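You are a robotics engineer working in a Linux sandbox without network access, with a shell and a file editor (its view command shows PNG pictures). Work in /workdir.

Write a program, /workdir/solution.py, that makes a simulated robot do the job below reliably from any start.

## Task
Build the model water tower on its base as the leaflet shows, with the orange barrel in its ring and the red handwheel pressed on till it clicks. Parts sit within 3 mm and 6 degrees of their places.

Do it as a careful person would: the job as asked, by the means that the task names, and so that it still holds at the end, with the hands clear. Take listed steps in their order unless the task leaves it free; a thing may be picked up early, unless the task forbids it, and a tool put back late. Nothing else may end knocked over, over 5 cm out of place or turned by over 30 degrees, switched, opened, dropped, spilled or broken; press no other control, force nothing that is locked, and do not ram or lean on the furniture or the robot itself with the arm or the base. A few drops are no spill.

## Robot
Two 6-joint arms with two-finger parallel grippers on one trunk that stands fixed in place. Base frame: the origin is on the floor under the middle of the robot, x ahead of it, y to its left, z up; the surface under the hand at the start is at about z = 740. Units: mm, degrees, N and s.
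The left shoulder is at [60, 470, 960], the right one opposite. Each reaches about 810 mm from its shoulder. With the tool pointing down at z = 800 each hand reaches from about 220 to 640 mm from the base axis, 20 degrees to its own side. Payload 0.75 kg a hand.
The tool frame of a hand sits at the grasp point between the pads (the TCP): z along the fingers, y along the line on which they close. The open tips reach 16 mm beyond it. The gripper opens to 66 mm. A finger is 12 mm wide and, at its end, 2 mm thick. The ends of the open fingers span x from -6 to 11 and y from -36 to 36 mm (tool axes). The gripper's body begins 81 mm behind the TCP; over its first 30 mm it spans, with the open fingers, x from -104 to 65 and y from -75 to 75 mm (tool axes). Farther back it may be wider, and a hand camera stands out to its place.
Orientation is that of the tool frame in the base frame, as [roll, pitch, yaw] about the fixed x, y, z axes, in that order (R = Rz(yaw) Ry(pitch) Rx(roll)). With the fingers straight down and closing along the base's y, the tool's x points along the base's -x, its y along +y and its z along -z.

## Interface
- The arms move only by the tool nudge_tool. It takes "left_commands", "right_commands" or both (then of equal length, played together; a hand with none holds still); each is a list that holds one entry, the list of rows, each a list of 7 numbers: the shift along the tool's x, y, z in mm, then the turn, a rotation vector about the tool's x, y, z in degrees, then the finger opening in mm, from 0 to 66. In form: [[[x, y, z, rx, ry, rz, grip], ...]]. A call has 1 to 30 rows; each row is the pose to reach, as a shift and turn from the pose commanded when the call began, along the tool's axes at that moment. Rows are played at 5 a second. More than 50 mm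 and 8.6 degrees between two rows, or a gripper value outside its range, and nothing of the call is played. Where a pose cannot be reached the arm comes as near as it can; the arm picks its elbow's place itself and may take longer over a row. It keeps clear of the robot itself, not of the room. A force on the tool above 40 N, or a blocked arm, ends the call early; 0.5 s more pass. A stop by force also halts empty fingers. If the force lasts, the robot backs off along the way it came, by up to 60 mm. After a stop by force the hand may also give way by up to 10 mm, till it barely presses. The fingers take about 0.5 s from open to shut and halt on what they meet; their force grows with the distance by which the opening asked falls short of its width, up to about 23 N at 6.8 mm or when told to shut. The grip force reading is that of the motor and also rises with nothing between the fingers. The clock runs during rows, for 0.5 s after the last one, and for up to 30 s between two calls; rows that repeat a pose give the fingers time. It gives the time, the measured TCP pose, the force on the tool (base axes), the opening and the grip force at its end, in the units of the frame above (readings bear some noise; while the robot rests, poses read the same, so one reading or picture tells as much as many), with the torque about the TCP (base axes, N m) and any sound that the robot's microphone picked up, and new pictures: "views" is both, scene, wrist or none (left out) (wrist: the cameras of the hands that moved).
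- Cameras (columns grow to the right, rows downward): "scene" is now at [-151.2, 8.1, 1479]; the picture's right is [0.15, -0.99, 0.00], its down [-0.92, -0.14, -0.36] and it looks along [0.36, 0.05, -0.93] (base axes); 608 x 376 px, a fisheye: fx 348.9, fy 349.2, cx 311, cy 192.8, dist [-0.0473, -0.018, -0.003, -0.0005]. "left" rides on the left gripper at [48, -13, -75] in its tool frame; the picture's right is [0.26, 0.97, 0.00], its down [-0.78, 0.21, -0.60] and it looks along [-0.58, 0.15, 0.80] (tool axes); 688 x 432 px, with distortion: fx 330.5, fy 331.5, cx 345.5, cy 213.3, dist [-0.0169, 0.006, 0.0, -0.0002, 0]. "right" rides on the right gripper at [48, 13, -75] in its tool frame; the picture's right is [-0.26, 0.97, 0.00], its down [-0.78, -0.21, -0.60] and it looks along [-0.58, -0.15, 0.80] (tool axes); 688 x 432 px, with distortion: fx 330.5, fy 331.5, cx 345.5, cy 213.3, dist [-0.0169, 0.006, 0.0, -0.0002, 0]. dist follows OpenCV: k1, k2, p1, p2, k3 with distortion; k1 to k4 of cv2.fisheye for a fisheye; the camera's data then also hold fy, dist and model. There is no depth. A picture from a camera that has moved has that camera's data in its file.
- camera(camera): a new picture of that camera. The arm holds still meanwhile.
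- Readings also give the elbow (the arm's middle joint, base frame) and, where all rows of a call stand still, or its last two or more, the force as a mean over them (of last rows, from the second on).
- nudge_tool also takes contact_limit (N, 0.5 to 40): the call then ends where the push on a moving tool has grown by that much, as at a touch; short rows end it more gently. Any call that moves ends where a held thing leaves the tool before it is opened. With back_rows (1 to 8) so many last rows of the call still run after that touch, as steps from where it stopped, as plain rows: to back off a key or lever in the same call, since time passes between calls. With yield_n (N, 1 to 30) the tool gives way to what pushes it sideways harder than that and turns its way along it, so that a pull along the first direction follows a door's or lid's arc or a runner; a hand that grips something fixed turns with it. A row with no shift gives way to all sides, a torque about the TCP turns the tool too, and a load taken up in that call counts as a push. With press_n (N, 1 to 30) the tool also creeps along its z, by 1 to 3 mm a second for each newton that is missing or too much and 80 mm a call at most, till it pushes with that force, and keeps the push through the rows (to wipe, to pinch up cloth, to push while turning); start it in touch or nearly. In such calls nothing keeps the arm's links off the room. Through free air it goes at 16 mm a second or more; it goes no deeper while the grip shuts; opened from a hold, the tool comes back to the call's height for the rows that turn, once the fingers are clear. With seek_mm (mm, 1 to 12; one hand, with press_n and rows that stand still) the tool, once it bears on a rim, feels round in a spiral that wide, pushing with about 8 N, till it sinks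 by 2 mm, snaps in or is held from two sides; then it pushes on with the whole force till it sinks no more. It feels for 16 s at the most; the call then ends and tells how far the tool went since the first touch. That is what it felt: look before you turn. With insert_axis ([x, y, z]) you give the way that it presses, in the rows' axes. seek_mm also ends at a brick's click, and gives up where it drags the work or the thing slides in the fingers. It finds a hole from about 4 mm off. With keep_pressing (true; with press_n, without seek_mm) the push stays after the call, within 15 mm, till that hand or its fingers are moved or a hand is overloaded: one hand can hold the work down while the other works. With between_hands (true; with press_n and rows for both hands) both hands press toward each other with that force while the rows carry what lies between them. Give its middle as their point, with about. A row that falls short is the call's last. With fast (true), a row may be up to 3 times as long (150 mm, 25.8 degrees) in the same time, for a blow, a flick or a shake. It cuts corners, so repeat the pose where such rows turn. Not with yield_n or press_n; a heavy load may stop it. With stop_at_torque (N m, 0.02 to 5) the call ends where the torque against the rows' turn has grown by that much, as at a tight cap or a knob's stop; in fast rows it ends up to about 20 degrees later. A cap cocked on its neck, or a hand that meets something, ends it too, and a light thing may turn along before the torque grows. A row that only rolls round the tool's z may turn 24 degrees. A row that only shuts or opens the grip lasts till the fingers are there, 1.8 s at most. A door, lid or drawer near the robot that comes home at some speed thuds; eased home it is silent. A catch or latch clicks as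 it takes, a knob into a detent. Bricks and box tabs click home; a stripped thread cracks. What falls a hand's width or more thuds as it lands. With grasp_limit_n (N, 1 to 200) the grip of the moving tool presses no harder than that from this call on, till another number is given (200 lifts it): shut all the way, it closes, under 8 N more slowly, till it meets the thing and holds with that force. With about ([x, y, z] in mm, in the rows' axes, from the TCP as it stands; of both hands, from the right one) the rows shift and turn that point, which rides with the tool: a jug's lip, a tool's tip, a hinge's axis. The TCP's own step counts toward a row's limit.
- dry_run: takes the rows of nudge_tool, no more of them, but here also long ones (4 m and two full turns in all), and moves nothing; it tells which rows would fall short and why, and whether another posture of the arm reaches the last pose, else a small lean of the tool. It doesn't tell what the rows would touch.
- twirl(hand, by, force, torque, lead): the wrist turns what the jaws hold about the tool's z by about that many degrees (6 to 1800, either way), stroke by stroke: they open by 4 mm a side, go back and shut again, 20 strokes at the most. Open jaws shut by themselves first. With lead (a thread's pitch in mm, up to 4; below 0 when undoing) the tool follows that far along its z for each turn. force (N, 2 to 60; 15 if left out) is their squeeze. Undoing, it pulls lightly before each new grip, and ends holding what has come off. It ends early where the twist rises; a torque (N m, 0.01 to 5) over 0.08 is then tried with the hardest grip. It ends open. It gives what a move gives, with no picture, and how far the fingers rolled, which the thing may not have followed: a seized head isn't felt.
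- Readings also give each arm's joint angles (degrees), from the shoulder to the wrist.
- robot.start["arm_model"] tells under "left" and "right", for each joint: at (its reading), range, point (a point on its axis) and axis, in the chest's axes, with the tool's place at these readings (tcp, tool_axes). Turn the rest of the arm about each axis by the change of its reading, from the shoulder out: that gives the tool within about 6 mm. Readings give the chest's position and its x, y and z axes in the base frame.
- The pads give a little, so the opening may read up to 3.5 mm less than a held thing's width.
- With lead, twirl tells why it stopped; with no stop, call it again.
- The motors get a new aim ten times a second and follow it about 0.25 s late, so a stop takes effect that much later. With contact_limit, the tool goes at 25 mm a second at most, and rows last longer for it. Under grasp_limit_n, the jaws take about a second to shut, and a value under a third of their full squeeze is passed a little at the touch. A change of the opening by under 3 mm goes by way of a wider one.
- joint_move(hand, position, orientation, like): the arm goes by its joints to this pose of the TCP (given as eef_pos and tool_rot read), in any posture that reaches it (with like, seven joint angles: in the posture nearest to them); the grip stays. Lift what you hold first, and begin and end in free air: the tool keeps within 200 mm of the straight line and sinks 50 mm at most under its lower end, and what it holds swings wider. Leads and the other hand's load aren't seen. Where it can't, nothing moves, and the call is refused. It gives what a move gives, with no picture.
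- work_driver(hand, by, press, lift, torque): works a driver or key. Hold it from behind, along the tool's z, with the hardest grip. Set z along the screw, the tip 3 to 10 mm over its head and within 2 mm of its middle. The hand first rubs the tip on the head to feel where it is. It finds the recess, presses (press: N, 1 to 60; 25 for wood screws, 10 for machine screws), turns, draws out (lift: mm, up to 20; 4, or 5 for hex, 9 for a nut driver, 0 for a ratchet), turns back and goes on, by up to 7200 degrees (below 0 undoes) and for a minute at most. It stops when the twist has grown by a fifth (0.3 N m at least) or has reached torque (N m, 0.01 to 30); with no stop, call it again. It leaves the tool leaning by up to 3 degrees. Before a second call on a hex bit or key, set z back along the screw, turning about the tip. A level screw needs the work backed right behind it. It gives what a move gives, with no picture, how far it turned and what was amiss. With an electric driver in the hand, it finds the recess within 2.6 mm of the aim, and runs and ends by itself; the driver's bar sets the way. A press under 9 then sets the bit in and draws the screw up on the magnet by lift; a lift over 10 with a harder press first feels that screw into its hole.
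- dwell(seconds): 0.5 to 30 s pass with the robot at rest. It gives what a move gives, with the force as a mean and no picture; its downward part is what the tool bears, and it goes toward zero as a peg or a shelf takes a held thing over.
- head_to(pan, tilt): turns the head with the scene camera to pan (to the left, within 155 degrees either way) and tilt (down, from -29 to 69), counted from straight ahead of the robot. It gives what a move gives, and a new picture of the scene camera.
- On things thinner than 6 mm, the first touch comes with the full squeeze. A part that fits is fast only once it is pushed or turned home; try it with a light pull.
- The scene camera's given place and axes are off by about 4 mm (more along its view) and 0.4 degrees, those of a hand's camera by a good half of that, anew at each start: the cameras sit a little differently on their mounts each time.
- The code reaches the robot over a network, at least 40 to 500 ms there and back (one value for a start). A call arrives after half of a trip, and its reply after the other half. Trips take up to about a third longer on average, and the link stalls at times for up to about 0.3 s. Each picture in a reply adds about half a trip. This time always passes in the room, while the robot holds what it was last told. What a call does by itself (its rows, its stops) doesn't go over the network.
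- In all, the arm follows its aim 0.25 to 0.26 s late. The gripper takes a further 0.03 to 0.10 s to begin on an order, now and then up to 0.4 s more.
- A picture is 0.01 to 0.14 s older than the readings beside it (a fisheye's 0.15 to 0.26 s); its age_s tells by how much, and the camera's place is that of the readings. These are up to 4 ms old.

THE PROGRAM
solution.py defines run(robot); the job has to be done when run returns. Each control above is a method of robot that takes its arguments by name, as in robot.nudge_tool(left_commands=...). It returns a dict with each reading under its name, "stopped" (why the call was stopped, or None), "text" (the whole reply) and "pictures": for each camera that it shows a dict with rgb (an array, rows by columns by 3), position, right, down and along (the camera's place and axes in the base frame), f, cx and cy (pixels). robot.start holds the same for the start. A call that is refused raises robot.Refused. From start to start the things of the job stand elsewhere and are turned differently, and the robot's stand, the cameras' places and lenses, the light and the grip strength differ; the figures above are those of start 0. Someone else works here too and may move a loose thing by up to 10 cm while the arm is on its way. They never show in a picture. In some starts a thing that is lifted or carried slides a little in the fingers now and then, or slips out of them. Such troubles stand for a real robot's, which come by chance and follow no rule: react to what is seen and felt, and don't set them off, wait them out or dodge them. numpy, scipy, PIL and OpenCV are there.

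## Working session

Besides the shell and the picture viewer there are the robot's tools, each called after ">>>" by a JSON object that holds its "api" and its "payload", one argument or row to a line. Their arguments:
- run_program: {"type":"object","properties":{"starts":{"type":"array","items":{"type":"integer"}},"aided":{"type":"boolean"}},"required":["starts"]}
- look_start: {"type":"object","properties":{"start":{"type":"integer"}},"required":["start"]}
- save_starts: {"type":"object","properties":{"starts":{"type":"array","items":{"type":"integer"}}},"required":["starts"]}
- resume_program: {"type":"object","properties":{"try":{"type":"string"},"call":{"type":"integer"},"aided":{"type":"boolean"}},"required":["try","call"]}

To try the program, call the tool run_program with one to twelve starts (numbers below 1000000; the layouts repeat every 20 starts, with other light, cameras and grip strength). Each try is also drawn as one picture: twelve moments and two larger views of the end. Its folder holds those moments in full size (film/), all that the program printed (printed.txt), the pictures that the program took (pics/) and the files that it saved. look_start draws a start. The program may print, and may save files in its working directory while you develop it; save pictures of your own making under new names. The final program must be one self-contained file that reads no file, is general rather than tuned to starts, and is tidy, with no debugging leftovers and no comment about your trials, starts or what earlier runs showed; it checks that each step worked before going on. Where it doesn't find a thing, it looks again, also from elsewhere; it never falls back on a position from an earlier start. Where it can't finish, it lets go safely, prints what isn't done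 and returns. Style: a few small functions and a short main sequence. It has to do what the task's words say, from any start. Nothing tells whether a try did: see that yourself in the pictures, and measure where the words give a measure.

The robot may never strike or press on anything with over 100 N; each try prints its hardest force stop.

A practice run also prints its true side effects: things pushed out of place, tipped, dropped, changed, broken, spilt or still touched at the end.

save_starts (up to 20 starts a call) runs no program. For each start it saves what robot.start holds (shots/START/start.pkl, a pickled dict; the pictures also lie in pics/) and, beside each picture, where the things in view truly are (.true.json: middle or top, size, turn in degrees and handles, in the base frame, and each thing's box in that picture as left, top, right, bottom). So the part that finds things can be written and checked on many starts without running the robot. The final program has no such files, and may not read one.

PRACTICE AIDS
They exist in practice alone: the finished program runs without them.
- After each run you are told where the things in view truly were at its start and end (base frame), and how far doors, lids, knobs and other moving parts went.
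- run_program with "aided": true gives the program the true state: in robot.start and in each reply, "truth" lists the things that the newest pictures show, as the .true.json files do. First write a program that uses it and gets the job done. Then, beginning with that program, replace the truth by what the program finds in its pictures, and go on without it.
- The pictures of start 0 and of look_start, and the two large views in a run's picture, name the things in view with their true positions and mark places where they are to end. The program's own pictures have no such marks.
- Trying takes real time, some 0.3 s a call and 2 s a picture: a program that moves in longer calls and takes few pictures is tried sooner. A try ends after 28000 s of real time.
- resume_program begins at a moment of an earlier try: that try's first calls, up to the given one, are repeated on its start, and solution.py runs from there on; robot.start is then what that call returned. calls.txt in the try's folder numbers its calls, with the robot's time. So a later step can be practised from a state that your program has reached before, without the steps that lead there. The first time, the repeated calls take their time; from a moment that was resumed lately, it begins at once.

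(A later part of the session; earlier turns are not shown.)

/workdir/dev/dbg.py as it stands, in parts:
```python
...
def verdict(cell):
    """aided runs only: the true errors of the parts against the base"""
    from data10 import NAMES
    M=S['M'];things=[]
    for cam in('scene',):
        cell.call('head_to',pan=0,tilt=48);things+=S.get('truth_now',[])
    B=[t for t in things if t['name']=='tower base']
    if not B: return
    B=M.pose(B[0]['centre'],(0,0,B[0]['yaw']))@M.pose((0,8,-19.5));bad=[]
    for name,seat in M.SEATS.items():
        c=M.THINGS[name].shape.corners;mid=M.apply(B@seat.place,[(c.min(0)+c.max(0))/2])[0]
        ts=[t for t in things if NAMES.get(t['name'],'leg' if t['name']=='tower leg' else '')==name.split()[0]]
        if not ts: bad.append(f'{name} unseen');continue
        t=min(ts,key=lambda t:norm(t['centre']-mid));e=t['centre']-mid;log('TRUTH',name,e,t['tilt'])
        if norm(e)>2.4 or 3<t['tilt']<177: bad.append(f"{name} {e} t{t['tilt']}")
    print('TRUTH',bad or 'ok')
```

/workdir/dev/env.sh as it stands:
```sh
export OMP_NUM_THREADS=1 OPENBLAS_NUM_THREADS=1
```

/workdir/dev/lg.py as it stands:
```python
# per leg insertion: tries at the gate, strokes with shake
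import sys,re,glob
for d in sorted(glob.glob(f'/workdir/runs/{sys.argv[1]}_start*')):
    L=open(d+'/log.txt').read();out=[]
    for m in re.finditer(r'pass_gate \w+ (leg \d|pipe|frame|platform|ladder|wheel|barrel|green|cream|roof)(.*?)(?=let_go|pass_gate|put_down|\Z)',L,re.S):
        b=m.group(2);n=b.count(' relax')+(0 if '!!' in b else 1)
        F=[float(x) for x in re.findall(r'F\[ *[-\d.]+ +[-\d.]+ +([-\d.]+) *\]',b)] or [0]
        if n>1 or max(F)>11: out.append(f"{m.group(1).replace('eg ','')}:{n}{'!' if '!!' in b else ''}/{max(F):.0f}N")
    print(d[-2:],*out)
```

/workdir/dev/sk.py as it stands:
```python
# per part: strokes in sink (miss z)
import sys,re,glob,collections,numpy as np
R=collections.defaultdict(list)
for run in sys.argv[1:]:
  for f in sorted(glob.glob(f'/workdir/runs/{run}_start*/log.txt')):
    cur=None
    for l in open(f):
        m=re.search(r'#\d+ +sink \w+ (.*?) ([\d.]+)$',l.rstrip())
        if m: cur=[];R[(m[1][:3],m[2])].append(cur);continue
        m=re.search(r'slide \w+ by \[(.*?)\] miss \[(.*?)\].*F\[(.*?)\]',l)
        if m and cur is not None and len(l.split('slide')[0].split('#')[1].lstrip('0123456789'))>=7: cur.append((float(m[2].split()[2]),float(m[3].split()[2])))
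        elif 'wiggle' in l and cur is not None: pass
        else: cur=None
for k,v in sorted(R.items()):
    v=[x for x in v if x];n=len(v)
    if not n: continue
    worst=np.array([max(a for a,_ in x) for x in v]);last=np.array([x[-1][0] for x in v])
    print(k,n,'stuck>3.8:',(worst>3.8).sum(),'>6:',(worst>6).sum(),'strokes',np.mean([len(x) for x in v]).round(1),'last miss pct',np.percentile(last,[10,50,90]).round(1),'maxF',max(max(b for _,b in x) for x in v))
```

>>> {"api": "run_program", "payload": {
  "starts": [100,101,102,103,104,105,106,107,109,110,111,118],
  "aided": true
}}

```text
start 100: the program ran to its end; ended at 1238 s after 621 calls; force stops 0; side effects: none; picture: runs/027_start100/film.png
truly, at the start (base frame, mm): tower base middle [412.0, -24.0, 759.0], turned -164.0 degrees; tower leg middle [530.0, 320.0, 805.0], turned -90.0 degrees; tower leg middle [530.0, 267.0, 805.0], turned -90.0 degrees; tower leg middle [530.0, 214.0, 805.0], turned -90.0 degrees; tower leg middle [530.0, 161.0, 805.0], turned -90.0 degrees; grey brace frame middle [545.0, -214.0, 761.0], turned -14.0 degrees; tower platform middle [568.0, -357.0, 767.0], turned -160.0 degrees; blue standpipe middle [455.0, 300.0, 816.0], turned -90.0 degrees; yellow model ladder middle [459.0, 200.0, 815.0], turned -90.0 degrees; green tank section middle [367.0, -301.0, 769.0], turned -34.0 degrees; cream tank section middle [409.0, -504.0, 761.0], turned -4.0 degrees; red tank roof middle [336.0, -403.0, 768.0], turned -71.0 degrees; orange model barrel middle [579.0, 278.0, 756.0], turned -121.0 degrees; red handwheel middle [456.0, 108.0, 746.0], turned 87.0 degrees; girder board middle [455.0, 240.0, 753.0], turned -90.0 degrees; tank board middle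 [450.0, -289.0, 748.0], turned -86.0 degrees
truly, at the end (base frame, mm): tower base middle [412.0, -23.0, 759.0], turned -164.0 degrees; tower leg middle [391.0, -75.0, 811.0], turned -74.0 degrees; tower leg middle [371.0, -6.0, 811.0], turned 106.0 degrees; tower leg middle [460.0, -55.0, 811.0], turned -74.0 degrees; tower leg middle [440.0, 14.0, 811.0], turned -74.0 degrees; grey brace frame middle [416.0, -31.0, 816.0], turned 16.0 degrees; tower platform middle [414.0, -24.0, 869.0], turned -164.0 degrees; blue standpipe middle [416.0, -31.0, 822.0], turned 134.0 degrees; yellow model ladder middle [399.0, 26.0, 821.0], turned -163.0 degrees; green tank section middle [416.0, -29.0, 884.0], turned 91.0 degrees; cream tank section middle [417.0, -29.0, 920.0], turned -51.0 degrees; red tank roof middle [416.0, -29.0, 955.0], turned -145.0 degrees; orange model barrel middle [477.0, 23.0, 770.0], turned 103.0 degrees; red handwheel middle [336.0, -22.0, 776.0], turned -148.0 degrees; tank board middle [451.0, -289.0, 748.0], turned -86.0 degrees; girder board middle [454.0, 241.0, 753.0], turned -90.0 degrees
TRUTH ['green [ 1.79  1.69 -1.1 ] t0', 'cream [ 2.79  1.69 -1.1 ] t0', 'roof [ 1.79  1.69 -0.9 ] t0']
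done 14 cpu 193

start 101: the program ran to its end; ended at 1479 s after 706 calls; force stops 0; side effects: none; picture: runs/027_start101/film.png
truly, at the start (base frame, mm): tower base middle [531.0, 25.0, 759.0], turned 3.0 degrees; tower leg middle [580.0, 320.0, 805.0], turned -90.0 degrees; tower leg middle [580.0, 267.0, 805.0], turned -90.0 degrees; tower leg middle [580.0, 214.0, 805.0], turned -90.0 degrees; tower leg middle [580.0, 161.0, 805.0], turned -90.0 degrees; grey brace frame middle [582.0, -218.0, 762.0], turned -56.0 degrees; tower platform middle [605.0, -383.0, 767.0], turned 104.0 degrees; blue standpipe middle [505.0, 300.0, 816.0], turned -90.0 degrees; yellow model ladder middle [509.0, 200.0, 815.0], turned -90.0 degrees; green tank section middle [359.0, -245.0, 766.0], turned -102.0 degrees; cream tank section middle [476.0, -506.0, 761.0], turned 106.0 degrees; red tank roof middle [364.0, -386.0, 766.0], turned 63.0 degrees; orange model barrel middle [413.0, 421.0, 756.0], turned 65.0 degrees; red handwheel middle [497.0, 398.0, 746.0], turned 176.0 degrees; tank board middle [505.0, -310.0, 748.0], turned -90.0 degrees; rusty roadside barrier middle [655.0, 813.0, 752.0], turned -86.0 degrees
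truly, at the end (base frame, mm): tower base middle [395.0, 17.0, 759.0], turned -79.0 degrees; tower leg middle [445.0, -9.0, 811.0], turned -79.0 degrees; tower leg middle [374.0, -22.0, 811.0], turned -79.0 degrees; tower leg middle [431.0, 61.0, 811.0], turned -169.0 degrees; tower leg middle [360.0, 48.0, 811.0], turned -79.0 degrees; grey brace frame middle [403.0, 20.0, 816.0], turned 11.0 degrees; tower platform middle [396.0, 19.0, 869.0], turned -80.0 degrees; yellow model ladder middle [345.0, 9.0, 821.0], turned -79.0 degrees; green tank section middle [402.0, 20.0, 884.0], turned 163.0 degrees; cream tank section middle [403.0, 20.0, 920.0], turned -65.0 degrees; red tank roof middle [403.0, 20.0, 955.0], turned -16.0 degrees; orange model barrel middle [355.0, 86.0, 770.0], turned -105.0 degrees; red handwheel middle [387.0, -59.0, 776.0], turned -127.0 degrees; tank board middle [505.0, -310.0, 748.0], turned -90.0 degrees; girder board middle [504.0, 242.0, 753.0], turned -90.0 degrees
the ladder is not where it should be; trying again
TRUTH ok
done 14 cpu 258

start 102: the program ran to its end; ended at 1260 s after 708 calls; force stops 0; side effects: none; picture: runs/027_start102/film.png
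truly, at the start (base frame, mm): tower base middle [508.0, -89.0, 759.0], turned -180.0 degrees; tower leg middle [528.0, 249.0, 805.0], turned -89.0 degrees; tower leg middle [529.0, 196.0, 805.0], turned -89.0 degrees; tower leg middle [530.0, 143.0, 805.0], turned -89.0 degrees; tower leg middle [531.0, 90.0, 805.0], turned -89.0 degrees; grey brace frame middle [470.0, -293.0, 763.0], turned 111.0 degrees; tower platform middle [545.0, -442.0, 767.0], turned -111.0 degrees; blue standpipe middle [453.0, 227.0, 816.0], turned -89.0 degrees; yellow model ladder middle [459.0, 128.0, 815.0], turned -89.0 degrees; green tank section middle [337.0, -119.0, 761.0], turned 36.0 degrees; cream tank section middle [308.0, -364.0, 768.0], turned -100.0 degrees; red tank roof middle [406.0, -500.0, 768.0], turned 100.0 degrees; orange model barrel middle [442.0, 86.0, 764.0], turned -86.0 degrees; red handwheel middle [296.0, 42.0, 746.0], turned 8.0 degrees; girder board middle [454.0, 167.0, 753.0], turned -89.0 degrees; tank board middle [443.0, -373.0, 748.0], turned -90.0 degrees
truly, at the end (base frame, mm): tower base middle [460.0, -37.0, 759.0], turned -168.0 degrees; tower leg middle [435.0, -88.0, 811.0], turned -78.0 degrees; tower leg middle [420.0, -18.0, 811.0], turned -78.0 degrees; tower leg middle [506.0, -72.0, 811.0], turned -78.0 degrees; tower leg middle [490.0, -2.0, 811.0], turned -78.0 degrees; grey brace frame middle [463.0, -45.0, 816.0], turned 12.0 degrees; tower platform middle [462.0, -38.0, 869.0], turned -168.0 degrees; blue standpipe middle [463.0, -45.0, 822.0], turned -142.0 degrees; yellow model ladder middle [451.0, 12.0, 821.0], turned -167.0 degrees; green tank section middle [463.0, -44.0, 884.0], turned 78.0 degrees; cream tank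 section middle [463.0, -44.0, 920.0], turned 61.0 degrees; red tank roof middle [463.0, -45.0, 955.0], turned -127.0 degrees; orange model barrel middle [528.0, 5.0, 770.0], turned -80.0 degrees; red handwheel middle [384.0, -32.0, 776.0], turned -84.0 degrees; tank board middle [443.0, -373.0, 748.0], turned -90.0 degrees; girder board middle [457.0, 172.0, 753.0], turned -87.0 degrees
the platform slipped out; trying again
TRUTH ok
done 14 cpu 254

start 103: the program ran to its end; ended at 1213 s after 644 calls; force stops 0; side effects: none; picture: runs/027_start103/film.png
truly, at the start (base frame, mm): tower base middle [394.0, -76.0, 759.0], turned -105.0 degrees; tower leg middle [480.0, 270.0, 805.0], turned -90.0 degrees; tower leg middle [480.0, 217.0, 805.0], turned -90.0 degrees; tower leg middle [480.0, 164.0, 805.0], turned -90.0 degrees; tower leg middle [480.0, 111.0, 805.0], turned -90.0 degrees; grey brace frame middle [450.0, -307.0, 765.0], turned 21.0 degrees; tower platform middle [460.0, -542.0, 756.0], turned -2.0 degrees; blue standpipe middle [405.0, 250.0, 816.0], turned -90.0 degrees; yellow model ladder middle [409.0, 150.0, 815.0], turned -90.0 degrees; green tank section middle [335.0, -267.0, 769.0], turned -90.0 degrees; cream tank section middle [334.0, -386.0, 769.0], turned 91.0 degrees; red tank roof middle [343.0, -511.0, 767.0], turned -80.0 degrees; orange model barrel middle [535.0, 143.0, 751.0], turned -87.0 degrees; red handwheel middle [526.0, 202.0, 747.0], turned 98.0 degrees; tank board middle [410.0, -362.0, 748.0], turned -90.0 degrees; girder board middle [405.0, 190.0, 753.0], turned -90.0 degrees
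truly, at the end (base frame, mm): tower base middle [393.0, -74.0, 759.0], turned -105.0 degrees; tower leg middle [427.0, -119.0, 811.0], turned -15.0 degrees; tower leg middle [357.0, -101.0, 811.0], turned 75.0 degrees; tower leg middle [445.0, -49.0, 811.0], turned -15.0 degrees; tower leg middle [375.0, -31.0, 811.0], turned -14.0 degrees; grey brace frame middle [401.0, -75.0, 816.0], turned -15.0 degrees; tower platform middle [395.0, -74.0, 869.0], turned -104.0 degrees; blue standpipe middle [401.0, -75.0, 822.0], turned -13.0 degrees; yellow model ladder middle [345.0, -61.0, 821.0], turned -105.0 degrees; green tank section middle [401.0, -76.0, 884.0], turned 17.0 degrees; cream tank section middle [401.0, -76.0, 920.0], turned 20.0 degrees; red tank roof middle [400.0, -76.0, 955.0], turned 179.0 degrees; orange model barrel middle [386.0, 5.0, 770.0], turned 9.0 degrees; red handwheel middle [353.0, -139.0, 776.0], turned 146.0 degrees; tank board middle [410.0, -362.0, 748.0], turned -90.0 degrees; girder board middle [404.0, 191.0, 753.0], turned -90.0 degrees
TRUTH ok
done 14 cpu 238

start 104: the program ran to its end; ended at 1239 s after 680 calls; force stops 1, the hardest at 40 N; side effects: none; picture: runs/027_start104/film.png
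truly, at the start (base frame, mm): tower base middle [498.0, -5.0, 759.0], turned -8.0 degrees; tower leg middle [587.0, 319.0, 805.0], turned -93.0 degrees; tower leg middle [584.0, 266.0, 805.0], turned -93.0 degrees; tower leg middle [581.0, 213.0, 805.0], turned -93.0 degrees; tower leg middle [578.0, 160.0, 805.0], turned -93.0 degrees; grey brace frame middle [411.0, -187.0, 756.0], turned -173.0 degrees; tower platform middle [547.0, -273.0, 766.0], turned 75.0 degrees; blue standpipe middle [511.0, 304.0, 816.0], turned -93.0 degrees; yellow model ladder middle [509.0, 203.0, 815.0], turned -93.0 degrees; green tank section middle [447.0, -501.0, 761.0], turned 79.0 degrees; cream tank section middle [353.0, -414.0, 761.0], turned 2.0 degrees; red tank roof middle [543.0, -478.0, 765.0], turned -145.0 degrees; orange model barrel middle [343.0, 202.0, 756.0], turned -165.0 degrees; red handwheel middle [399.0, 133.0, 750.0], turned 87.0 degrees; tank board middle [512.0, -311.0, 748.0], turned -90.0 degrees; rusty roadside barrier middle [655.0, 813.0, 752.0], turned -86.0 degrees
truly, at the end (base frame, mm): tower base middle [455.0, -7.0, 759.0], turned -8.0 degrees; tower leg middle [485.0, -39.0, 811.0], turned -8.0 degrees; tower leg middle [424.0, 42.0, 811.0], turned 172.0 degrees; tower leg middle [414.0, -29.0, 811.0], turned 172.0 degrees; grey brace frame middle [455.0, 2.0, 816.0], turned 82.0 degrees; tower platform middle [454.0, -4.0, 869.0], turned -8.0 degrees; blue standpipe middle [455.0, 1.0, 822.0], turned 168.0 degrees; yellow model ladder middle [446.0, -57.0, 821.0], turned 172.0 degrees; green tank section middle [455.0, 3.0, 884.0], turned 41.0 degrees; cream tank section middle [456.0, 2.0, 920.0], turned 159.0 degrees; red tank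 roof middle [456.0, 2.0, 955.0], turned -17.0 degrees; orange model barrel middle [377.0, -23.0, 770.0], turned 157.0 degrees; red handwheel middle [524.0, -39.0, 776.0], turned 149.0 degrees; tank board middle [512.0, -311.0, 748.0], turned -90.0 degrees; girder board middle [505.0, 245.0, 753.0], turned -93.0 degrees
the right arm was stopped: stopped in row 2 (right hand): the force on the tool passed its limit at 40 N (the readings are from after the stop); the commanded pose is now the measured one; trying again
TRUTH ['ladder [-1.97  0.01 -1.55] t0', 'green [-1.11  2.08 -1.1 ] t0']
done 14 cpu 216

start 105: the program ran to its end; ended at 1340 s after 739 calls; force stops 1, the hardest at 40 N; side effects: none; picture: runs/027_start105/film.png
truly, at the start (base frame, mm): tower base middle [549.0, -39.0, 759.0], turned 170.0 degrees; tower leg middle [617.0, 296.0, 805.0], turned -96.0 degrees; tower leg middle [611.0, 244.0, 805.0], turned -96.0 degrees; tower leg middle [605.0, 191.0, 805.0], turned -96.0 degrees; tower leg middle [599.0, 138.0, 805.0], turned -96.0 degrees; grey brace frame middle [489.0, -430.0, 759.0], turned -176.0 degrees; tower platform middle [617.0, -363.0, 767.0], turned -67.0 degrees; blue standpipe middle [540.0, 285.0, 816.0], turned -96.0 degrees; yellow model ladder middle [533.0, 185.0, 815.0], turned -96.0 degrees; green tank section middle [373.0, -27.0, 761.0], turned 139.0 degrees; cream tank section middle [392.0, -240.0, 769.0], turned 145.0 degrees; red tank roof middle [370.0, -509.0, 760.0], turned 65.0 degrees; orange model barrel middle [361.0, 215.0, 756.0], turned -166.0 degrees; red handwheel middle [506.0, 398.0, 746.0], turned 167.0 degrees; tank board middle [514.0, -298.0, 748.0], turned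 -87.0 degrees; rusty roadside barrier middle [655.0, 813.0, 752.0], turned -86.0 degrees
truly, at the end (base frame, mm): tower base middle [486.0, -6.0, 759.0], turned -115.0 degrees; tower leg middle [511.0, -56.0, 811.0], turned -25.0 degrees; tower leg middle [446.0, -25.0, 811.0], turned -115.0 degrees; tower leg middle [477.0, 40.0, 811.0], turned -115.0 degrees; grey brace frame middle [494.0, -8.0, 816.0], turned -25.0 degrees; tower platform middle [488.0, -5.0, 869.0], turned -115.0 degrees; blue standpipe middle [494.0, -8.0, 822.0], turned 153.0 degrees; yellow model ladder middle [441.0, 17.0, 821.0], turned -115.0 degrees; green tank section middle [494.0, -7.0, 884.0], turned 176.0 degrees; cream tank section middle [494.0, -7.0, 920.0], turned -77.0 degrees; red tank roof middle [494.0, -7.0, 955.0], turned -96.0 degrees; orange model barrel middle [494.0, 73.0, 770.0], turned 63.0 degrees; red handwheel middle [435.0, -62.0, 776.0], turned -117.0 degrees; tank board middle [514.0, -298.0, 748.0], turned -87.0 degrees; girder board middle [533.0, 224.0, 753.0], turned -96.0 degrees
the left arm was stopped: stopped in row 2 (left hand): the force on the tool passed its limit at 40 N (the readings are from after the stop); the commanded pose is now the measured one; trying again
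TRUTH ['green [ 0.75  2.38 -1.1 ] t0', 'cream [ 0.75  2.38 -1.1 ] t0', 'roof [ 0.75  2.38 -0.9 ] t0']
done 14 cpu 225

start 106: the program ran to its end; ended at 1359 s after 684 calls; force stops 0; side effects: none; picture: runs/027_start106/film.png
truly, at the start (base frame, mm): tower base middle [438.0, -17.0, 759.0], turned -92.0 degrees; tower leg middle [480.0, 320.0, 805.0], turned -90.0 degrees; tower leg middle [480.0, 267.0, 805.0], turned -90.0 degrees; tower leg middle [480.0, 214.0, 805.0], turned -90.0 degrees; tower leg middle [480.0, 161.0, 805.0], turned -90.0 degrees; grey brace frame middle [392.0, -190.0, 761.0], turned -64.0 degrees; tower platform middle [506.0, -378.0, 767.0], turned -26.0 degrees; blue standpipe middle [405.0, 300.0, 816.0], turned -90.0 degrees; yellow model ladder middle [409.0, 200.0, 815.0], turned -90.0 degrees; green tank section middle [299.0, 57.0, 761.0], turned 142.0 degrees; cream tank section middle [304.0, -361.0, 769.0], turned 98.0 degrees; red tank roof middle [304.0, -493.0, 760.0], turned 92.0 degrees; orange model barrel middle [546.0, 189.0, 751.0], turned -86.0 degrees; red handwheel middle [430.0, 120.0, 747.0], turned 113.0 degrees; girder board middle [405.0, 240.0, 753.0], turned -90.0 degrees; tank board middle [405.0, -310.0, 748.0], turned -90.0 degrees
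truly, at the end (base frame, mm): tower base middle [439.0, -17.0, 759.0], turned -92.0 degrees; tower leg middle [482.0, -53.0, 811.0], turned -92.0 degrees; tower leg middle [410.0, -51.0, 811.0], turned 88.0 degrees; tower leg middle [484.0, 19.0, 811.0], turned 88.0 degrees; tower leg middle [412.0, 21.0, 811.0], turned 177.0 degrees; grey brace frame middle [447.0, -16.0, 816.0], turned -92.0 degrees; tower platform middle [441.0, -16.0, 869.0], turned -92.0 degrees; blue standpipe middle [447.0, -16.0, 822.0], turned 147.0 degrees; yellow model ladder middle [388.0, -14.0, 821.0], turned -92.0 degrees; green tank section middle [448.0, -16.0, 884.0], turned -174.0 degrees; cream tank section middle [449.0, -16.0, 920.0], turned -98.0 degrees; red tank roof middle [449.0, -16.0, 955.0], turned -89.0 degrees; orange model barrel middle [414.0, 59.0, 770.0], turned 38.0 degrees; red handwheel middle [414.0, -89.0, 776.0], turned 133.0 degrees; tank board middle [405.0, -310.0, 748.0], turned -90.0 degrees; girder board middle [416.0, 232.0, 753.0], turned -89.0 degrees
the wheel is not where it should be; trying again
TRUTH ['cream [ 2.    1.28 -1.1 ] t0', 'roof [ 2.    1.28 -0.9 ] t0']
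done 14 cpu 224

start 107: the program ran to its end; ended at 1363 s after 679 calls; force stops 0; side effects: none; picture: runs/027_start107/film.png
truly, at the start (base frame, mm): tower base middle [535.0, -8.0, 759.0], turned -87.0 degrees; tower leg middle [580.0, 320.0, 805.0], turned -90.0 degrees; tower leg middle [580.0, 267.0, 805.0], turned -90.0 degrees; tower leg middle [580.0, 214.0, 805.0], turned -90.0 degrees; tower leg middle [580.0, 161.0, 805.0], turned -90.0 degrees; grey brace frame middle [521.0, -217.0, 764.0], turned -18.0 degrees; tower platform middle [605.0, -409.0, 764.0], turned 116.0 degrees; blue standpipe middle [505.0, 300.0, 816.0], turned -90.0 degrees; yellow model ladder middle [509.0, 200.0, 815.0], turned -90.0 degrees; green tank section middle [383.0, -8.0, 761.0], turned -47.0 degrees; cream tank section middle [417.0, -453.0, 766.0], turned -99.0 degrees; red tank roof middle [362.0, -193.0, 766.0], turned -26.0 degrees; orange model barrel middle [419.0, 76.0, 756.0], turned 65.0 degrees; red handwheel middle [504.0, 396.0, 746.0], turned -52.0 degrees; tank board middle [496.0, -296.0, 748.0], turned -91.0 degrees; girder board middle [505.0, 240.0, 753.0], turned -90.0 degrees
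truly, at the end (base frame, mm): tower base middle [507.0, 6.0, 759.0], turned -100.0 degrees; tower leg middle [545.0, -36.0, 811.0], turned -10.0 degrees; tower leg middle [474.0, -23.0, 811.0], turned -10.0 degrees; tower leg middle [557.0, 35.0, 811.0], turned -10.0 degrees; tower leg middle [486.0, 48.0, 811.0], turned -100.0 degrees; grey brace frame middle [515.0, 6.0, 816.0], turned -10.0 degrees; tower platform middle [509.0, 8.0, 869.0], turned -100.0 degrees; blue standpipe middle [516.0, 6.0, 823.0], turned 166.0 degrees; yellow model ladder middle [458.0, 16.0, 821.0], turned -100.0 degrees; green tank section middle [515.0, 6.0, 884.0], turned -87.0 degrees; cream tank section middle [515.0, 7.0, 920.0], turned 56.0 degrees; red tank roof middle [515.0, 7.0, 955.0], turned 170.0 degrees; orange model barrel middle [494.0, 84.0, 770.0], turned -34.0 degrees; red handwheel middle [473.0, -62.0, 776.0], turned 180.0 degrees; tank board middle [496.0, -296.0, 748.0], turned -91.0 degrees; girder board middle [504.0, 240.0, 753.0], turned -89.0 degrees
TRUTH ['cream [ 0.12  2.39 -1.1 ] t0', 'roof [ 0.12  2.39 -0.9 ] t0']
done 14 cpu 192

start 109: the program ran to its end; ended at 1241 s after 655 calls; force stops 0; side effects: none; picture: runs/027_start109/film.png
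truly, at the start (base frame, mm): tower base middle [493.0, -29.0, 759.0], turned -72.0 degrees; tower leg middle [557.0, 323.0, 805.0], turned -99.0 degrees; tower leg middle [549.0, 270.0, 805.0], turned -99.0 degrees; tower leg middle [541.0, 218.0, 805.0], turned -99.0 degrees; tower leg middle [532.0, 166.0, 805.0], turned -99.0 degrees; grey brace frame middle [484.0, -227.0, 764.0], turned 10.0 degrees; tower platform middle [562.0, -378.0, 767.0], turned 24.0 degrees; blue standpipe middle [480.0, 315.0, 816.0], turned -99.0 degrees; yellow model ladder middle [468.0, 215.0, 815.0], turned -99.0 degrees; green tank section middle [371.0, -304.0, 769.0], turned -71.0 degrees; cream tank section middle [331.0, -497.0, 761.0], turned 6.0 degrees; red tank roof middle [433.0, -489.0, 760.0], turned -76.0 degrees; orange model barrel middle [506.0, 244.0, 764.0], turned 153.0 degrees; red handwheel middle [310.0, 6.0, 746.0], turned 147.0 degrees; girder board middle [471.0, 255.0, 753.0], turned -99.0 degrees; tank board middle [455.0, -310.0, 748.0], turned -90.0 degrees
truly, at the end (base frame, mm): tower base middle [468.0, 6.0, 759.0], turned -91.0 degrees; tower leg middle [511.0, -30.0, 811.0], turned -91.0 degrees; tower leg middle [439.0, -28.0, 811.0], turned 89.0 degrees; tower leg middle [513.0, 42.0, 811.0], turned -1.0 degrees; tower leg middle [441.0, 44.0, 811.0], turned -91.0 degrees; grey brace frame middle [476.0, 7.0, 816.0], turned -1.0 degrees; tower platform middle [469.0, 8.0, 869.0], turned -91.0 degrees; blue standpipe middle [476.0, 7.0, 822.0], turned 119.0 degrees; yellow model ladder middle [418.0, 9.0, 821.0], turned -91.0 degrees; green tank section middle [477.0, 7.0, 884.0], turned -147.0 degrees; cream tank section middle [477.0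, 8.0, 920.0], turned -85.0 degrees; red tank roof middle [477.0, 8.0, 955.0], turned 74.0 degrees; orange model barrel middle [443.0, 81.0, 770.0], turned 31.0 degrees; red handwheel middle [444.0, -66.0, 776.0], turned 136.0 degrees; tank board middle [455.0, -310.0, 748.0], turned -90.0 degrees; girder board middle [467.0, 257.0, 753.0], turned -99.0 degrees
TRUTH ['ladder [ 0.49  2.12 -1.55] t0', 'cream [ 1.    2.14 -1.1 ] t0', 'roof [ 1.    2.14 -0.9 ] t0']
done 14 cpu 219

start 110: the program ran to its end; ended at 1289 s after 699 calls; force stops 0; side effects: none; picture: runs/027_start110/film.png
truly, at the start (base frame, mm): tower base middle [457.0, -93.0, 759.0], turned -89.0 degrees; tower leg middle [480.0, 270.0, 805.0], turned -90.0 degrees; tower leg middle [480.0, 217.0, 805.0], turned -90.0 degrees; tower leg middle [480.0, 164.0, 805.0], turned -90.0 degrees; tower leg middle [480.0, 111.0, 805.0], turned -90.0 degrees; grey brace frame middle [465.0, -290.0, 765.0], turned -90.0 degrees; tower platform middle [539.0, -493.0, 760.0], turned 130.0 degrees; blue standpipe middle [405.0, 250.0, 816.0], turned -90.0 degrees; yellow model ladder middle [409.0, 150.0, 815.0], turned -90.0 degrees; green tank section middle [283.0, -138.0, 761.0], turned -174.0 degrees; cream tank section middle [388.0, -543.0, 761.0], turned -25.0 degrees; red tank roof middle [288.0, -407.0, 768.0], turned 10.0 degrees; orange model barrel middle [535.0, 58.0, 756.0], turned 150.0 degrees; red handwheel middle [348.0, 352.0, 746.0], turned 175.0 degrees; tank board middle [405.0, -360.0, 748.0], turned -90.0 degrees; girder board middle [405.0, 190.0, 753.0], turned -90.0 degrees
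truly, at the end (base frame, mm): tower base middle [434.0, -54.0, 759.0], turned -115.0 degrees; tower leg middle [459.0, -104.0, 811.0], turned -25.0 degrees; tower leg middle [394.0, -73.0, 811.0], turned 155.0 degrees; tower leg middle [490.0, -39.0, 811.0], turned -25.0 degrees; tower leg middle [424.0, -8.0, 811.0], turned -25.0 degrees; grey brace frame middle [442.0, -56.0, 816.0], turned -115.0 degrees; tower platform middle [435.0, -53.0, 869.0], turned -115.0 degrees; blue standpipe middle [441.0, -56.0, 822.0], turned 152.0 degrees; yellow model ladder middle [389.0, -31.0, 821.0], turned -116.0 degrees; green tank section middle [441.0, -56.0, 884.0], turned 175.0 degrees; cream tank section middle [441.0, -56.0, 920.0], turned 174.0 degrees; red tank roof middle [440.0, -56.0, 955.0], turned -91.0 degrees; orange model barrel middle [442.0, 25.0, 770.0], turned 110.0 degrees; red handwheel middle [383.0, -110.0, 776.0], turned 45.0 degrees; tank board middle [405.0, -360.0, 748.0], turned -90.0 degrees; girder board middle [403.0, 193.0, 753.0], turned -90.0 degrees
TRUTH ok
done 14 cpu 248

start 111: the program ran to its end; ended at 1354 s after 674 calls; force stops 0; side effects: none; picture: runs/027_start111/film.png
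truly, at the start (base frame, mm): tower base middle [546.0, -43.0, 759.0], turned -175.0 degrees; tower leg middle [577.0, 298.0, 805.0], turned -92.0 degrees; tower leg middle [575.0, 245.0, 805.0], turned -92.0 degrees; tower leg middle [573.0, 192.0, 805.0], turned -92.0 degrees; tower leg middle [572.0, 140.0, 805.0], turned -92.0 degrees; grey brace frame middle [540.0, -202.0, 763.0], turned 110.0 degrees; tower platform middle [646.0, -397.0, 761.0], turned -19.0 degrees; blue standpipe middle [502.0, 281.0, 816.0], turned -92.0 degrees; yellow model ladder middle [502.0, 181.0, 815.0], turned -92.0 degrees; green tank section middle [378.0, -212.0, 769.0], turned -54.0 degrees; cream tank section middle [481.0, -488.0, 761.0], turned 123.0 degrees; red tank roof middle [436.0, -336.0, 768.0], turned 59.0 degrees; orange model barrel middle [643.0, 312.0, 751.0], turned 90.0 degrees; red handwheel middle [360.0, 1.0, 746.0], turned 177.0 degrees; rusty roadside barrier middle [655.0, 813.0, 752.0], turned -86.0 degrees; tank board middle [498.0, -308.0, 748.0], turned -89.0 degrees
truly, at the end (base frame, mm): tower base middle [518.0, -9.0, 759.0], turned -149.0 degrees; tower leg middle [511.0, -64.0, 811.0], turned -59.0 degrees; tower leg middle [474.0, -3.0, 811.0], turned -59.0 degrees; tower leg middle [572.0, -27.0, 811.0], turned -59.0 degrees; tower leg middle [535.0, 34.0, 811.0], turned -59.0 degrees; grey brace frame middle [523.0, -15.0, 816.0], turned 121.0 degrees; tower platform middle [519.0, -9.0, 869.0], turned -149.0 degrees; blue standpipe middle [523.0, -15.0, 822.0], turned -33.0 degrees; yellow model ladder middle [493.0, 35.0, 821.0], turned -149.0 degrees; green tank section middle [523.0, -14.0, 884.0], turned -144.0 degrees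; cream tank section middle [524.0, -14.0, 920.0], turned -127.0 degrees; red tank roof middle [524.0, -14.0, 955.0], turned -16.0 degrees; orange model barrel middle [569.0, 53.0, 770.0], turned -85.0 degrees; red handwheel middle [444.0, -27.0, 776.0], turned 103.0 degrees; tank board middle [498.0, -308.0, 748.0], turned -89.0 degrees; girder board middle [497.0, 220.0, 753.0], turned -92.0 degrees
TRUTH ['cream [ 1.88  1.86 -1.1 ] t0', 'roof [ 1.88  1.86 -0.9 ] t0']
done 14 cpu 214

start 118: the program ran to its end; ended at 1331 s after 687 calls; force stops 0; side effects: none; picture: runs/027_start118/film.png
truly, at the start (base frame, mm): tower base middle [467.0, -58.0, 759.0], turned 1.0 degrees; tower leg middle [607.0, 322.0, 805.0], turned -97.0 degrees; tower leg middle [601.0, 270.0, 805.0], turned -97.0 degrees; tower leg middle [594.0, 217.0, 805.0], turned -97.0 degrees; tower leg middle [588.0, 165.0, 805.0], turned -97.0 degrees; grey brace frame middle [532.0, -214.0, 764.0], turned 32.0 degrees; tower platform middle [638.0, -405.0, 762.0], turned 170.0 degrees; blue standpipe middle [530.0, 312.0, 816.0], turned -97.0 degrees; yellow model ladder middle [522.0, 212.0, 815.0], turned -97.0 degrees; green tank section middle [368.0, -182.0, 766.0], turned 91.0 degrees; cream tank section middle [420.0, -318.0, 769.0], turned -88.0 degrees; red tank roof middle [407.0, -432.0, 768.0], turned 171.0 degrees; orange model barrel middle [447.0, 345.0, 764.0], turned 76.0 degrees; red handwheel middle [483.0, 140.0, 751.0], turned -19.0 degrees; rusty roadside barrier middle [655.0, 813.0, 752.0], turned -86.0 degrees; green rag middle [677.0, 526.0, 761.0], its own corners [[682.0, 586.0, 742.0], [595.0, 551.0, 742.0], [752.0, 547.0, 764.0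], [779.0, 538.0, 741.0]], 24% lying open
truly, at the end (base frame, mm): tower base middle [441.0, -23.0, 759.0], turned -12.0 degrees; tower leg middle [470.0, -58.0, 811.0], turned -12.0 degrees; tower leg middle [414.0, 27.0, 811.0], turned 168.0 degrees; tower leg middle [400.0, -43.0, 811.0], turned -102.0 degrees; grey brace frame middle [442.0, -15.0, 816.0], turned -12.0 degrees; tower platform middle [440.0, -21.0, 869.0], turned -12.0 degrees; blue standpipe middle [442.0, -15.0, 822.0], turned 137.0 degrees; yellow model ladder middle [430.0, -73.0, 821.0], turned 168.0 degrees; green tank section middle [442.0, -15.0, 884.0], turned 7.0 degrees; cream tank section middle [443.0, -15.0, 920.0], turned 65.0 degrees; red tank roof middle [443.0, -16.0, 955.0], turned 101.0 degrees; orange model barrel middle [363.0, -35.0, 770.0], turned -40.0 degrees; red handwheel middle [508.0, -60.0, 776.0], turned 19.0 degrees; tank board middle [496.0, -315.0, 748.0], turned -88.0 degrees; girder board middle [520.0, 254.0, 753.0], turned -97.0 degrees
TRUTH ok
done 14 cpu 241
```

```bash
cd /workdir/dev; . ./env.sh; sed -i 's/M.pose((0,8,-19.5))/M.pose((-1.3,8,-20.5))/' dbg.py; for s in 104 105; do grep -B14 -A3 "was stopped" ../runs/027_start$s/log.txt | cut -c1-165 | head -19; echo; done; python lg.py 027; python sk.py 027; grep -c wiggle ../runs/027*/log.txt | cut -d: -f2 | xargs
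```

```text
1073.1 #581   transfer wheel
1073.1 #581    plan wheel right lean 50 w28 from [ 339.9 -136.8  740.8] -0 tilt 0 to seat [521.1 -43.3 768.3] -9 0.3s
1073.1 #581    grasp right wheel [ 28 0] 30
1073.1 #581     travel left
1082.8 #583     travel right
1087.4 #585     see 585_right wheel True m0.83 n261 d[ 2.5 -1.6 -2.2  0.5  0.9 -0. ] sd[3.5 3.5 8.3 7.2 7.2 0.2] 
1089.2 #586     grip right 44 -> 43.5
1090.3 #587     slide right by [  2.5  11.1 -15.1] miss [-1.5 -0.1  0.6] [-0.1 -0.2 -0.2] F[-3.  -1.3  3. ] w43.5
1090.3 #588     see 588_right wheel True m0.83 n258 d[ 0.2 -0.   0.2 -0.1 -0.1  0. ] sd[0.4 0.5 0.6 0.7 0.7 0.2] 
1091.7 #589     slide right by [  1.6  13.2 -11.2] miss [-0.5  0.4 -0.3] [ 0.2 -0.  -0. ] F[-3.3 -1.9  2.8] w43.5
1091.7 #590     see 590_right wheel True m0.82 n258 d[-0.   0.   0.1  0.  -0.   0. ] sd[0.3 0.3 0.4 0.5 0.5 0.2] 
1092.8 #591     slide right by [ 0.4 11.2 -9.2] miss [ 6.3 -6.   5.6] [ 0.1  0.4 -1.9] F[ -8.  -15.2  25.6] w43.5
1094.1 #592     restart left
1094.9 #593     restart right
1095.6 #594     !! Trouble the right arm was stopped: stopped in row 2 (right hand): the force on the tool passed its limit at 40 N (the readings are from after the 
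1095.6 #594   find wheel
1095.6 #594    confirm wheel
1095.6 #594     travel right

1131.7 #620   transfer wheel
1131.7 #620    plan wheel left lean 50 w28 from [509.3 389.2 741.5] 165 tilt 0 to seat [429.6 -69.6 770. ] -116 0.4s
1131.7 #620    grasp left wheel [ 28 0] 30
1131.7 #620     travel right
1135.3 #621     travel left
1141.3 #623     see 623_left wheel True m0.81 n261 d[-0.1  0.5 -0.3  0.8  0.2 -0. ] sd[1.6 1.6 2.1 1.8 1.8 0.2] 
1143.0 #624     grip left 44 -> 44.5
1144.2 #625     slide left by [ 10.9   8.2 -13.2] miss [-1.9 -0.  -0.9] [ 0.   0.2 -0. ] F[-4.1  1.6  2.2] w44.5
1144.2 #626     see 626_left wheel True m0.79 n260 d[ 0.3 -0.9 -0.3 -0.1 -0.1 -0. ] sd[0.3 0.5 0.6 0.6 0.7 0.2] 
1145.7 #627     slide left by [ 12.7   6.3 -10. ] miss [-0.8  0.3 -0.7] [0.5 0.  0. ] F[-3.6  1.1  2.9] w44.5
1145.7 #628     see 628_left wheel True m0.80 n258 d[-0.2  0.1  0.2  0.  -0.  -0. ] sd[0.3 0.3 0.4 0.5 0.5 0.2] 
1146.9 #629     slide left by [10.9  5.7 -8.5] miss [-2.  -9.   7.4] [ 0.3 -0.1 -1.9] F[-18.8  -0.6  26.8] w44.5
1148.1 #630     restart left
1148.9 #631     restart right
1149.7 #632     !! Trouble the left arm was stopped: stopped in row 2 (left hand): the force on the tool passed its limit at 40 N (the readings are from after the st
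1149.7 #632   find wheel
1149.7 #632    confirm wheel
1149.7 #632     travel left

00 l1:1/11N l3:1/12N l4:1/11N
01 l2:1/11N platform:1/12N
02 barrel:1/18N
03 wheel:1/11N
04 l2:1/11N
05 wheel:2/8N
06 l1:1/12N barrel:2/26N
07
09 l1:1/13N
10 ladder:2/9N
11
18
('bar', '2') 13 stuck>3.8: 4 >6: 2 strokes 1.7 last miss pct [0.3 1.  6. ] maxF 15.6
('cre', '2') 12 stuck>3.8: 2 >6: 0 strokes 1.9 last miss pct [0.3 1.4 3.7] maxF 8.1
('fra', '2') 12 stuck>3.8: 4 >6: 0 strokes 5.4 last miss pct [1.5 2.8 4.5] maxF 4.2
('fra', '55.5') 12 stuck>3.8: 3 >6: 0 strokes 2.0 last miss pct [1.  1.8 4.5] maxF 2.7
('gre', '2') 9 stuck>3.8: 0 >6: 0 strokes 1.4 last miss pct [0.8 1.9 3.2] maxF 2.4
('gre', '4') 12 stuck>3.8: 1 >6: 0 strokes 1.8 last miss pct [-0.4  1.6  3.1] maxF 2.4
('lad', '102.9') 12 stuck>3.8: 1 >6: 0 strokes 1.5 last miss pct [-1.1  1.   1.9] maxF 2.3
('lad', '19') 12 stuck>3.8: 3 >6: 1 strokes 7.5 last miss pct [0.9 1.8 3.7] maxF 3.3
('lad', '2') 4 stuck>3.8: 0 >6: 0 strokes 1.5 last miss pct [1.2 1.8 2.3] maxF 3.3
('lad', '4') 13 stuck>3.8: 8 >6: 6 strokes 1.5 last miss pct [1.7 5.4 7. ] maxF 8.8
('leg', '10.1') 48 stuck>3.8: 40 >6: 6 strokes 1.4 last miss pct [1.5 5.1 6. ] maxF 12.7
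('leg', '2') 44 stuck>3.8: 12 >6: 1 strokes 1.7 last miss pct [0.  1.9 4.5] maxF 5.0
('pip', '112.9') 12 stuck>3.8: 2 >6: 0 strokes 2.0 last miss pct [-1.4  1.6  3.9] maxF 3.0
('pip', '2') 3 stuck>3.8: 0 >6: 0 strokes 1.3 last miss pct [0.2 1.6 1.8] maxF 2.7
('pip', '23.1') 12 stuck>3.8: 5 >6: 1 strokes 7.7 last miss pct [1.7 3.2 4. ] maxF 3.5
('pip', '8.1') 12 stuck>3.8: 10 >6: 1 strokes 1.1 last miss pct [2.2 5.3 5.8] maxF 7.8
('pla', '2') 11 stuck>3.8: 1 >6: 0 strokes 1.5 last miss pct [0.4 1.5 2.7] maxF 3.7
('pla', '4.6') 12 stuck>3.8: 0 >6: 0 strokes 1.6 last miss pct [0.7 1.5 1.9] maxF 2.4
('roo', '2') 12 stuck>3.8: 2 >6: 1 strokes 1.7 last miss pct [0.8 1.6 3.5] maxF 7.8
('whe', '5') 13 stuck>3.8: 4 >6: 2 strokes 1.9 last miss pct [0.3 1.9 5.7] maxF 8.2
4 5 5 6 7 12 12 8 13 12 10 8
```

```bash
cd /workdir/dev; . ./env.sh; python ov.py 027_start104 2 560 590f 596f; cp v/a.png v/b.png; python ov.py 027_start105 2 560 628f 634f; python - <<'E'
import cv2,numpy as np
a,b=cv2.imread('v/b.png'),cv2.imread('v/a.png');cv2.imwrite('v/a.png',np.vstack([a[:360],b[:360]]))
E
grep -A22 "was stopped" ../runs/027_start104/log.txt | cut -c1-165 | tail -19; sed -n '589,594p' ../runs/027_start104/calls.txt | cut -c1-300
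```

```text
1100.8 #596     grip right 66 -> 65.7
1100.8 #597     sight 597_right wheel 0.63[0.79, 0.8, 1.0]@[343, -138, 738] 0.58[0.79, 0.73, 1.0]@[343, -138, 738] 0.54[0.8, 0.68, 1.0]@[343, -138, 738] 2.2s
1100.8 #597     travel right
1106.2 #598     travel left
1113.7 #600     grip left 66 -> 65.7
1113.7 #601     sight 601_left wheel 0.68[0.81, 0.85, 1.0]@[340, -138, 739] 0.68[0.81, 0.84, 1.0]@[341, -138, 739] 0.66[0.81, 0.82, 1.0]@[340, -138, 739] 2.2s
1113.7 #601     see 601_left wheel True m0.80 n261 d[-2.5  0.3 -0.1 -1.2 -0.1 -0. ] sd[0.8 0.8 1.  0.9 0.8 0.2] 
1113.7 #601     -> True
1113.7 #601    -> True
1113.7 #601   travel left
1123.2 #603   position_base
1123.2 #603   transfer wheel
1123.2 #603    plan wheel right lean 50 w28 from [ 341.9 -138.6  739. ] 0 tilt 1 to seat [520.9 -43.1 768.3] -9 0.2s
1123.2 #603    grasp right wheel [ 28 0] 30
1123.2 #603     travel right
1129.3 #605     see 605_right wheel True m0.71 n261 d[-0.8  0.7  0.3  0.6  0.8  0. ] sd[1.6 1.6 2.1 1.8 1.8 0.2] 
1131.1 #606     grip right 44 -> 43.5
1132.3 #607     slide right by [ -0.7  14.1 -13. ] miss [-1.1 -0.9 -0.1] [-0.1 -0.2 -0. ] F[-2.8 -1.6  3.2] w43.5
1132.3 #608     see 608_right wheel True m0.67 n261 d[ 0.4 -0.2 -0.1 -0.2  0.  -0. ] sd[0.3 0.7 0.4 0.3 0.3 0.2] 
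589 1091.7 s nudge_tool
590 1091.7 s camera
591 1092.8 s nudge_tool
592 1094.1 s nudge_tool
593 1094.9 s joint_move
594 1095.6 s joint_moveTraceback (most recent call last):
  File "/workdir/dev/ov.py", line 8, in <module>
    opt=tag.lstrip('0123456789');n=int(tag[:len(tag)-len(opt)]);f=glob.glob(f'{run}/ov/{n:03d}_*.pkl')[0];cam=f.split('_')[-1][:-4]
                                                                  ~~~~~~~~~~~~~~~~~~~~~~~~~~~~~~~~~~~~^^^
IndexError: list index out of range
Traceback (most recent call last):
  File "/workdir/dev/ov.py", line 8, in <module>
    opt=tag.lstrip('0123456789');n=int(tag[:len(tag)-len(opt)]);f=glob.glob(f'{run}/ov/{n:03d}_*.pkl')[0];cam=f.split('_')[-1][:-4]
                                                                  ~~~~~~~~~~~~~~~~~~~~~~~~~~~~~~~~~~~~^^^
IndexError: list index out of range
```

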